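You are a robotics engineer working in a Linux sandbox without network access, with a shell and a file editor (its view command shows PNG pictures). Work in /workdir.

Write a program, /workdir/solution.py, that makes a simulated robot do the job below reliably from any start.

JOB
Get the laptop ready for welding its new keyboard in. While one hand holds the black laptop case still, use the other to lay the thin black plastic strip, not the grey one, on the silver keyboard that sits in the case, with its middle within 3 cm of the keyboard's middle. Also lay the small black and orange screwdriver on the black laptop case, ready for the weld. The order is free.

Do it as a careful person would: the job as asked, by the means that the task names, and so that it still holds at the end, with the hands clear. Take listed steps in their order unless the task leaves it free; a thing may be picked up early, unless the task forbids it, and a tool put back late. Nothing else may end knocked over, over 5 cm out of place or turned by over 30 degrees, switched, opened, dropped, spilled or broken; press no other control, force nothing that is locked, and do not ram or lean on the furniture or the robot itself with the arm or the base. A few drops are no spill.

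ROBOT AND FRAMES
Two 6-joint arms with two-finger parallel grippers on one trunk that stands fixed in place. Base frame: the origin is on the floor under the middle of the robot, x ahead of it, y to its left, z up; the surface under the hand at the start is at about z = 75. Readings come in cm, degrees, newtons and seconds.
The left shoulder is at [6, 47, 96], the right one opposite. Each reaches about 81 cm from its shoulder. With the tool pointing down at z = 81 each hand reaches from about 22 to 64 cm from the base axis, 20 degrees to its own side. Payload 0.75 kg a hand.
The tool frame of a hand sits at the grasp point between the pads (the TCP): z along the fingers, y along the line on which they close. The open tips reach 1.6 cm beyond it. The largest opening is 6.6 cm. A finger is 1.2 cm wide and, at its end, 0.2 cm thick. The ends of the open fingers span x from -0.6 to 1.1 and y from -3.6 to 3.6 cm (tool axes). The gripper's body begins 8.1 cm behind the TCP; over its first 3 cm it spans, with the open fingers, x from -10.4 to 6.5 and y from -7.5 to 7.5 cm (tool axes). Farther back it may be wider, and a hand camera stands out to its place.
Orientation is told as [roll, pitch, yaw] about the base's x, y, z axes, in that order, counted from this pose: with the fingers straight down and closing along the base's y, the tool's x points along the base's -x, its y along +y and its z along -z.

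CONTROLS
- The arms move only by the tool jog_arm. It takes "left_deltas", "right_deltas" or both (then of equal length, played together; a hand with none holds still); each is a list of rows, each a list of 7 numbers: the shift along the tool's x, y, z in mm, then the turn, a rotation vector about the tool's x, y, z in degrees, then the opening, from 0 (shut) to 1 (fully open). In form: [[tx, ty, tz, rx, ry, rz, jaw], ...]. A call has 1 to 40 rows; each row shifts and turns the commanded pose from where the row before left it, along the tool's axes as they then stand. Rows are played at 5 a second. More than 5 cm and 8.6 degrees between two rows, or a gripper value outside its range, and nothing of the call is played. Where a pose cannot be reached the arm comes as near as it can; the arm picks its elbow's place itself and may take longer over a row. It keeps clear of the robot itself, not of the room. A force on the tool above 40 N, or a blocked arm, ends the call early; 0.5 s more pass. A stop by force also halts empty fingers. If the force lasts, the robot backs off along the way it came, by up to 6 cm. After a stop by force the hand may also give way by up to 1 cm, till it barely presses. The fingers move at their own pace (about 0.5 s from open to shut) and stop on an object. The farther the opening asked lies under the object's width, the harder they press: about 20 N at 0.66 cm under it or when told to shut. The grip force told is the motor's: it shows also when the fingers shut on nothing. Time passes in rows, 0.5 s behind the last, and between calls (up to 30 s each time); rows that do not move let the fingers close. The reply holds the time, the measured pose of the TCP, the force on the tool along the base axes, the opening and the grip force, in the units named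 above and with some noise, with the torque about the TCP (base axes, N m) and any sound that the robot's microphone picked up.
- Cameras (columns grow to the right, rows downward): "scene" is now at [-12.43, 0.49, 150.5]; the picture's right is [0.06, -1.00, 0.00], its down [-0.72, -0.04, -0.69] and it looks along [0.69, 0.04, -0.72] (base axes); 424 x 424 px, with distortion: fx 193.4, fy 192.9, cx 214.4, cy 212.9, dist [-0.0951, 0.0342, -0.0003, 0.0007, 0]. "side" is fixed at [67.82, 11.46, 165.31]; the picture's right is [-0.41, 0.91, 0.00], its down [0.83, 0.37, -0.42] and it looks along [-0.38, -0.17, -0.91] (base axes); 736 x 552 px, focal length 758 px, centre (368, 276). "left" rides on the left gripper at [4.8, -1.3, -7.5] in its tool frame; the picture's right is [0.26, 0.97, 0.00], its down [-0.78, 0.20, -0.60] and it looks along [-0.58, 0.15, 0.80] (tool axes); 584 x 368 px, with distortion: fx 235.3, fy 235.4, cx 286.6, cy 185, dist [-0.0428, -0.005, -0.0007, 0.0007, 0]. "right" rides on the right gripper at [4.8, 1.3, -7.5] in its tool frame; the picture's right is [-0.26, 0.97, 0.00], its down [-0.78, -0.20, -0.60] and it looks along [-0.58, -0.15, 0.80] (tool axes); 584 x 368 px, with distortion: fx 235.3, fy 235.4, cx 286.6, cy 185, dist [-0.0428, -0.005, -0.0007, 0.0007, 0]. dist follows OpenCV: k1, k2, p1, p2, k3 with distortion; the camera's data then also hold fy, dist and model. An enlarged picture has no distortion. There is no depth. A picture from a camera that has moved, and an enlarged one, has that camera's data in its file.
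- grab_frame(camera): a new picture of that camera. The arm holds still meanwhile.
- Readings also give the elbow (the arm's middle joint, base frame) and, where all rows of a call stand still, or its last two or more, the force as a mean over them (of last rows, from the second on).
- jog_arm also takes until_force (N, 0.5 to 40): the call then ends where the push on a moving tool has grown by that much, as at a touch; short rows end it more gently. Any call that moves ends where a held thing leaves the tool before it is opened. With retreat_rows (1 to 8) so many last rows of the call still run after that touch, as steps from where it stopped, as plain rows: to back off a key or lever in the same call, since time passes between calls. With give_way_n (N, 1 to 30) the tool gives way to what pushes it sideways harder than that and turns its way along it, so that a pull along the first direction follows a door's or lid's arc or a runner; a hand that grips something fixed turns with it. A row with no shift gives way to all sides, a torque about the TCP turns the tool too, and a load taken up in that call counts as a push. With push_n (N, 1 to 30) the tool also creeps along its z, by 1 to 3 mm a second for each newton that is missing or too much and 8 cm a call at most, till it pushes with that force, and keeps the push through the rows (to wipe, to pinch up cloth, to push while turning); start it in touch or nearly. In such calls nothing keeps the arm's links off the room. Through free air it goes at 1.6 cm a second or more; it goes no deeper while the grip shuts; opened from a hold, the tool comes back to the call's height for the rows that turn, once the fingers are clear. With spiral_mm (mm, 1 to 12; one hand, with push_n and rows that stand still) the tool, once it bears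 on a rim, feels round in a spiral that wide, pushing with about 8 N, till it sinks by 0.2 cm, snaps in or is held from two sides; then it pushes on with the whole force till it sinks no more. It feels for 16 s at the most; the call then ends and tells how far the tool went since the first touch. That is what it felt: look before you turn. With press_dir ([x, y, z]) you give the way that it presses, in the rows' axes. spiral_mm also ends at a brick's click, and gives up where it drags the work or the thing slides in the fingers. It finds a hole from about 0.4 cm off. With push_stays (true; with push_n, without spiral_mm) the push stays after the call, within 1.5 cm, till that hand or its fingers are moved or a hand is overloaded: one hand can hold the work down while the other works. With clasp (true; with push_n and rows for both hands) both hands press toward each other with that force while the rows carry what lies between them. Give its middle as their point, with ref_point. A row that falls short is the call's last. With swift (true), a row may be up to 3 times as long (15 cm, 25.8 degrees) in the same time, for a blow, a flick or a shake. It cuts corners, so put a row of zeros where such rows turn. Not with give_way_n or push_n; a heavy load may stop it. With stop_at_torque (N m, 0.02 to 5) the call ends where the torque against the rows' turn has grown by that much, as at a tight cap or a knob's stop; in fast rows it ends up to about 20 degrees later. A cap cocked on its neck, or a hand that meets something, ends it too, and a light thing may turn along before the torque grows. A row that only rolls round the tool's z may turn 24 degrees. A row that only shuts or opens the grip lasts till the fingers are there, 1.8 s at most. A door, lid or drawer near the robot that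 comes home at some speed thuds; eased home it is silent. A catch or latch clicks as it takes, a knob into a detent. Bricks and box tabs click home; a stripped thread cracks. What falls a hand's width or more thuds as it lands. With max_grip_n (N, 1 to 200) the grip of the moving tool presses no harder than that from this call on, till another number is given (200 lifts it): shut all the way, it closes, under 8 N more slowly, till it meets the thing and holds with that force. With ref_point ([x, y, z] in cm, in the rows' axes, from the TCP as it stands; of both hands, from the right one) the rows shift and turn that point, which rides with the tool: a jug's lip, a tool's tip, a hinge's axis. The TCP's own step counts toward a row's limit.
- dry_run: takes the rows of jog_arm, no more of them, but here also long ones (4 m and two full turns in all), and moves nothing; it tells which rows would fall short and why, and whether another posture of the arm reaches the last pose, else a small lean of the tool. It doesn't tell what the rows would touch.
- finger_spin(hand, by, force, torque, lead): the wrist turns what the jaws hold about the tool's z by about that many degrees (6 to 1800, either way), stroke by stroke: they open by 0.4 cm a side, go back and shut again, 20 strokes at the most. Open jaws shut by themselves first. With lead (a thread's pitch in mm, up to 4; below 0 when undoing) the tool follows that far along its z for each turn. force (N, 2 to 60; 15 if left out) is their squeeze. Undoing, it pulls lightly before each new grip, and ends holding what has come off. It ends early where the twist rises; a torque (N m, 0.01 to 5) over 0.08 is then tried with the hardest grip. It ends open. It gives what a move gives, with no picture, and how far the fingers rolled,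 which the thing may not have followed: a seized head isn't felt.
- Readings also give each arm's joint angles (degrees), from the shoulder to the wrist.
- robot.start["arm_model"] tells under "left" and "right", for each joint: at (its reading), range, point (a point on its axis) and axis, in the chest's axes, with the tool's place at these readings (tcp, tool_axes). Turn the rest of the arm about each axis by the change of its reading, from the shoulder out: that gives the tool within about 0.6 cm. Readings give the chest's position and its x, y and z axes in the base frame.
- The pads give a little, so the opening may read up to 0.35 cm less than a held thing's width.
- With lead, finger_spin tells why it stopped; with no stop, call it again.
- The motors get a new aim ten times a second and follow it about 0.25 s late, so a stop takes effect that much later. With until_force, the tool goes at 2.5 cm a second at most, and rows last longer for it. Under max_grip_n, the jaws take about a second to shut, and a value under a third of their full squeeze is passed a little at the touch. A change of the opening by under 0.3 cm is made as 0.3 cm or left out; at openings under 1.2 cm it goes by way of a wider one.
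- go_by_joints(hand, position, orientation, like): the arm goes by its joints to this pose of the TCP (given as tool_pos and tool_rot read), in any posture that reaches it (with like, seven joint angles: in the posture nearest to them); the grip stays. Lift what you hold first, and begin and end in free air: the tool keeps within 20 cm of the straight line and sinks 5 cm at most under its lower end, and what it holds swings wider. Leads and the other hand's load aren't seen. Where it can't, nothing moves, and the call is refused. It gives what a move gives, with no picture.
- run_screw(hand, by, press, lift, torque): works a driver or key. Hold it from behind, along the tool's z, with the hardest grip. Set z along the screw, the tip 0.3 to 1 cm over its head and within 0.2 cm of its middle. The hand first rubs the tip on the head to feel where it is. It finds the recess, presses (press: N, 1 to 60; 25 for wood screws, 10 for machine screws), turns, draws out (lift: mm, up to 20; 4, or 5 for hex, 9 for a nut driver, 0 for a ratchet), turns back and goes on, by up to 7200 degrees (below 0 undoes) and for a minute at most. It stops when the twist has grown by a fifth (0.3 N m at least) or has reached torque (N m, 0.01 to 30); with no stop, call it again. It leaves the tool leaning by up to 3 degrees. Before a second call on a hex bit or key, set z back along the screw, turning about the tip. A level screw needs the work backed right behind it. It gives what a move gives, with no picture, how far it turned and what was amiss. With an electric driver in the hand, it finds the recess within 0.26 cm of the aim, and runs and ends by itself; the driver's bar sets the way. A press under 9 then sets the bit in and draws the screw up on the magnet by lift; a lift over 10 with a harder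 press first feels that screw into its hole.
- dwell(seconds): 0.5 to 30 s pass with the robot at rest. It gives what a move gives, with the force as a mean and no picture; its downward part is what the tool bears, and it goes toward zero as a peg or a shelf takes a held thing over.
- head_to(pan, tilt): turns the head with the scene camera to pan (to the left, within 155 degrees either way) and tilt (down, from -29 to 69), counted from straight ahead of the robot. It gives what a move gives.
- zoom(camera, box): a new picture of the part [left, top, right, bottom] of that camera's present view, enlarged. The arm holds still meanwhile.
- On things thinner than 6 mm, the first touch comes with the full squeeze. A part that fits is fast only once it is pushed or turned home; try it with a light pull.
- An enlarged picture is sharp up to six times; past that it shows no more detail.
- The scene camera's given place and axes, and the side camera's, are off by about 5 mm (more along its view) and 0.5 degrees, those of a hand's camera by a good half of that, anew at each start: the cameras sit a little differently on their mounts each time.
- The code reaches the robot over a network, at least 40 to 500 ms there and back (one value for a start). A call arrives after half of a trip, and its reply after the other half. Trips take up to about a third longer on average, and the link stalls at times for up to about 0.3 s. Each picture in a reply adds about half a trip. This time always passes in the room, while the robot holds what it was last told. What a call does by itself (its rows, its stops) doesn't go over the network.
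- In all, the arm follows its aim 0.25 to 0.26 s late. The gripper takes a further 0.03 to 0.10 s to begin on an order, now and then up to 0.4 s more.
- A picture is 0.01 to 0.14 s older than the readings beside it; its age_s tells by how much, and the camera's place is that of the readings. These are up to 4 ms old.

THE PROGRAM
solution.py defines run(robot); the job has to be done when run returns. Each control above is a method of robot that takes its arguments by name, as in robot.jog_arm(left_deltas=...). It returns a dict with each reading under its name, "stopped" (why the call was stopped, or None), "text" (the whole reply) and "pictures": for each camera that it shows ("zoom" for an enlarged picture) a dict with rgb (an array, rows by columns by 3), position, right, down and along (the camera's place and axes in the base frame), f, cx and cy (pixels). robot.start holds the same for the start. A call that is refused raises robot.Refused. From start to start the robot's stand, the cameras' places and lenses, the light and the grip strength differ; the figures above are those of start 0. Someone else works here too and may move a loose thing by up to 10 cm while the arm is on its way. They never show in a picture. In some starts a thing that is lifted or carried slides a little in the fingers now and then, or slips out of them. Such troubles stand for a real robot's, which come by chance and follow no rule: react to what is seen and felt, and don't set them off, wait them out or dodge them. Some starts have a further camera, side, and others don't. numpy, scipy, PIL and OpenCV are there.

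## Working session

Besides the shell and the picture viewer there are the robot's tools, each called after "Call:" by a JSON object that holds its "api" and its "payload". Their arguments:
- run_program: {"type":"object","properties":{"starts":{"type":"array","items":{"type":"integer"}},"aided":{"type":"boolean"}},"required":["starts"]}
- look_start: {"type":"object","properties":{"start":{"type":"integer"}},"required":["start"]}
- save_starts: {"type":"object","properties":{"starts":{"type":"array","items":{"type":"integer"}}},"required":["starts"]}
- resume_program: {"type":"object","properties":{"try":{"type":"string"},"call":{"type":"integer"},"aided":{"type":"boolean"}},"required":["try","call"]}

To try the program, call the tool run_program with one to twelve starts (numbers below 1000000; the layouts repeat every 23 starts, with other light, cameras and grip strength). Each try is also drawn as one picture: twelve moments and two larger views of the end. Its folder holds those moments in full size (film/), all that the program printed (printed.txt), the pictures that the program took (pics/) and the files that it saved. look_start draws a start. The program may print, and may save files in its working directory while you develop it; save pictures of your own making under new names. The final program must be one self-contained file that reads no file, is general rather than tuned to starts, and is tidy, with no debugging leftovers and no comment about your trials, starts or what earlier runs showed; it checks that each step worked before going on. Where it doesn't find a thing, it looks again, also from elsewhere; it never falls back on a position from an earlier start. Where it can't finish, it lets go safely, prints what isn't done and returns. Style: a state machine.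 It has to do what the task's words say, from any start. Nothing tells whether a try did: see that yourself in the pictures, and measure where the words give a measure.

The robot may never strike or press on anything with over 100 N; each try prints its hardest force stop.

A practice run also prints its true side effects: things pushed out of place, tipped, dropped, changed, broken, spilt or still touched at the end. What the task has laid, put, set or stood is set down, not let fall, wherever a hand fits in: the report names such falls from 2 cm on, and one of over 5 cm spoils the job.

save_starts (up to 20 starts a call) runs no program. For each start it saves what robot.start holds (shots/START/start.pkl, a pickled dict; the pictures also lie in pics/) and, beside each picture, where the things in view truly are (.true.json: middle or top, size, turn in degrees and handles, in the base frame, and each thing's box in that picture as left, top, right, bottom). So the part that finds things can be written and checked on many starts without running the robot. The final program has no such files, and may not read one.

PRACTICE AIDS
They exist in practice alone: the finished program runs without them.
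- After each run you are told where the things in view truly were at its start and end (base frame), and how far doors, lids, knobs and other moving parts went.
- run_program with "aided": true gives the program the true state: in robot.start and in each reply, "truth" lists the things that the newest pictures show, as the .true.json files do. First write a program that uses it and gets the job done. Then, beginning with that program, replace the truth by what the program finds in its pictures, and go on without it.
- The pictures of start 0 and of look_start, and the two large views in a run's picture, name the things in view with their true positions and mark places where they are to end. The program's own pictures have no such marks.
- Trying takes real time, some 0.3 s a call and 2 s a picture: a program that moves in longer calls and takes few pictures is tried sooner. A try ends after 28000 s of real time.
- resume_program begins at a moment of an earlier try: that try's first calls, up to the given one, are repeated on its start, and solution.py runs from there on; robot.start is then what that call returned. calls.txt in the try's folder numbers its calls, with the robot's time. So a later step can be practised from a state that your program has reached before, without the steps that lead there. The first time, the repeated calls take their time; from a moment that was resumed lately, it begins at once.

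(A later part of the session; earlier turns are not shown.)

View /workdir/ends030.png

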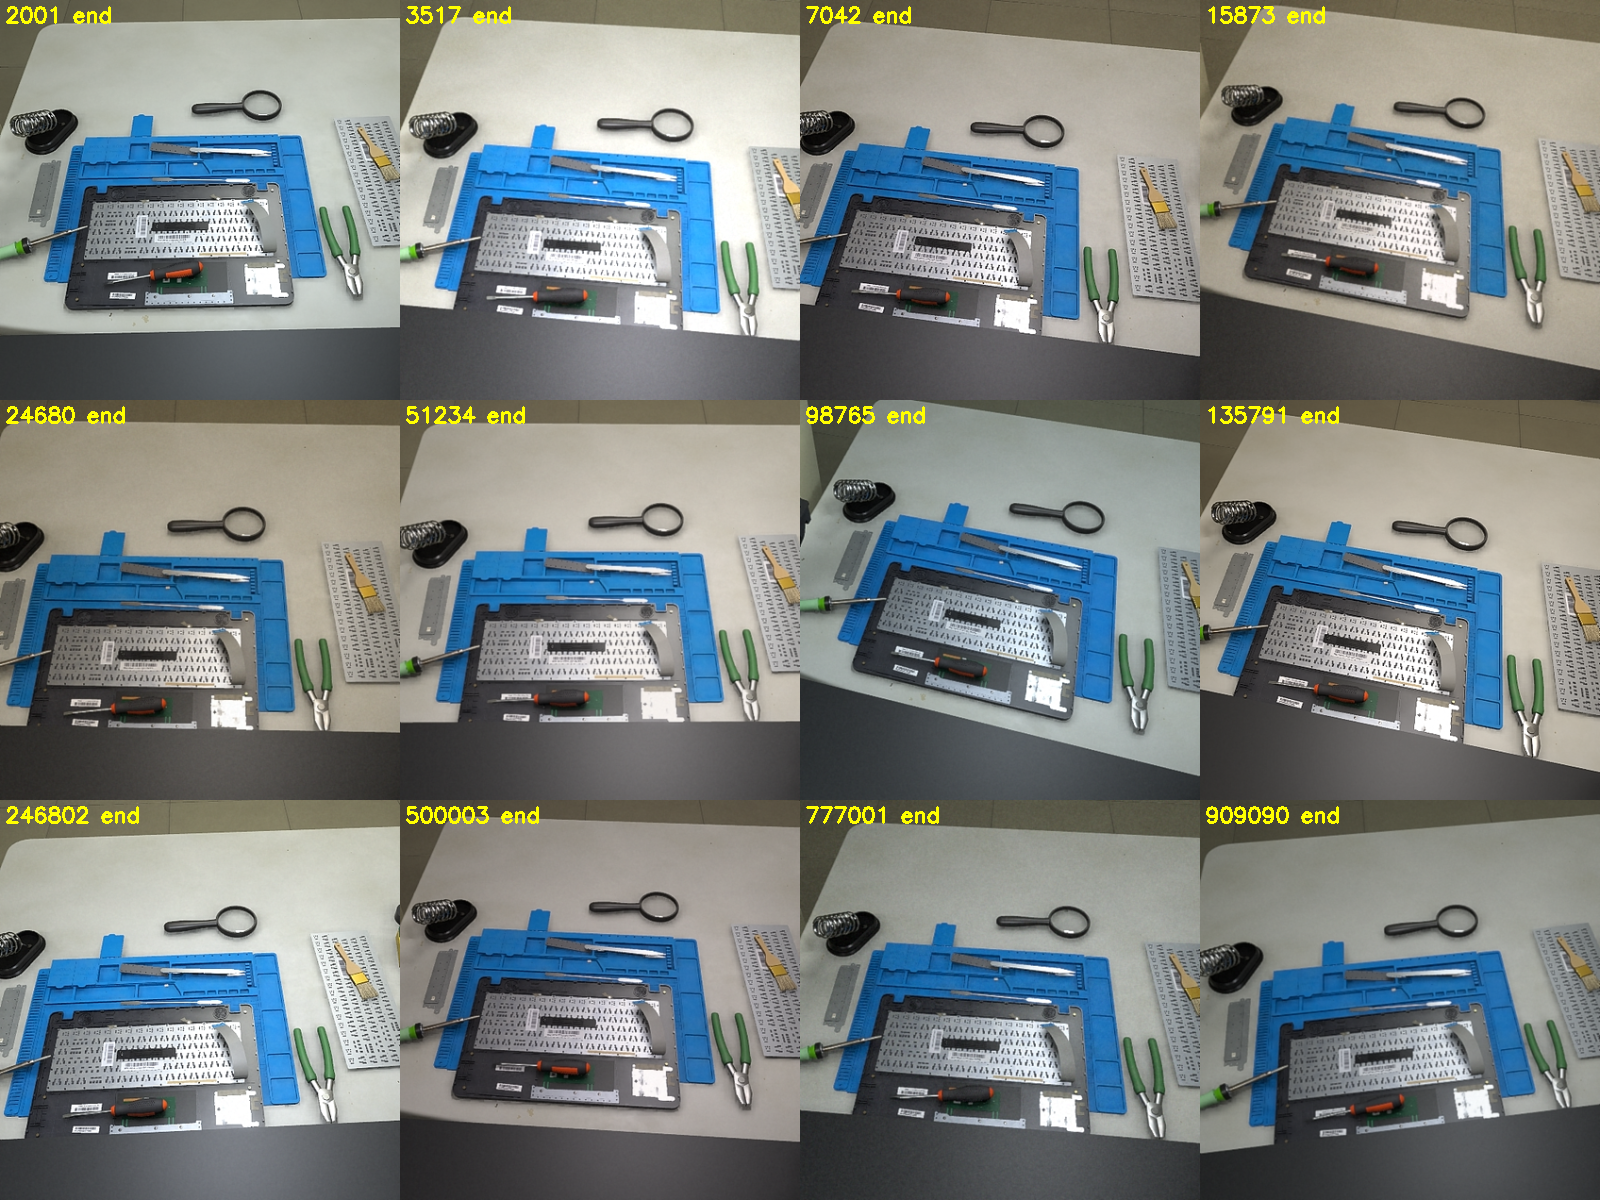

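View /workdir/trouble030.png

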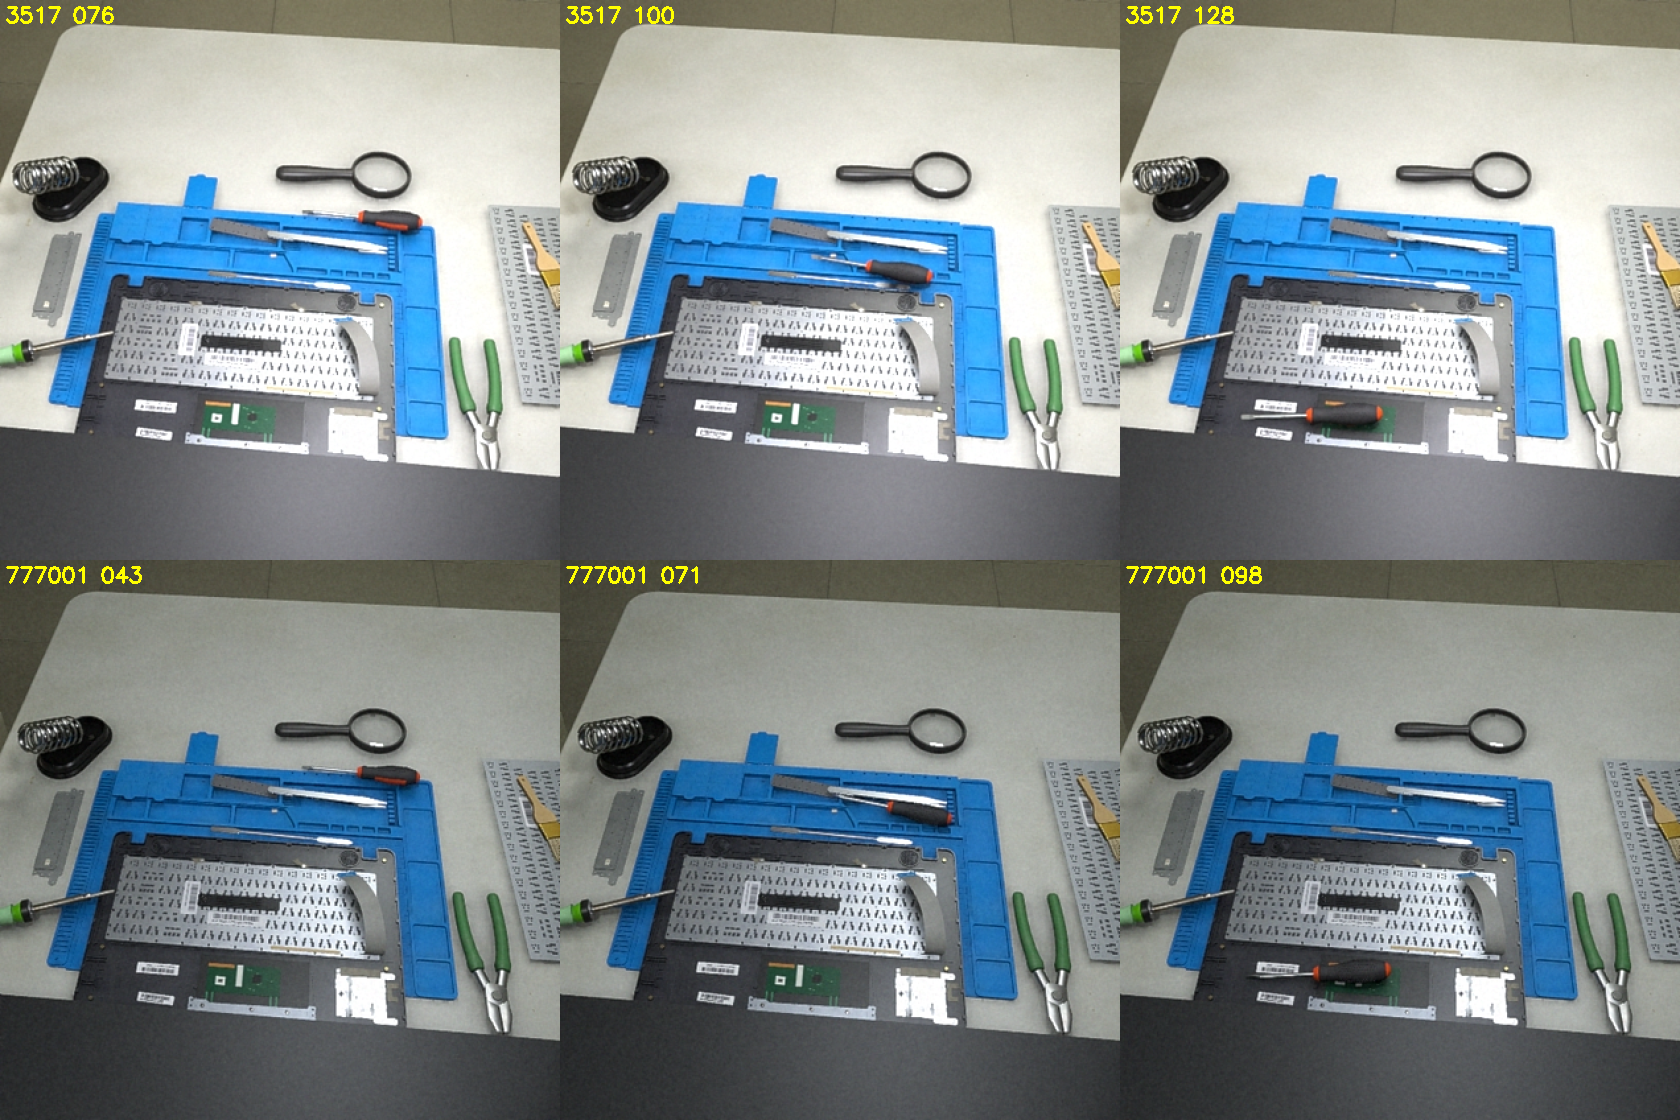

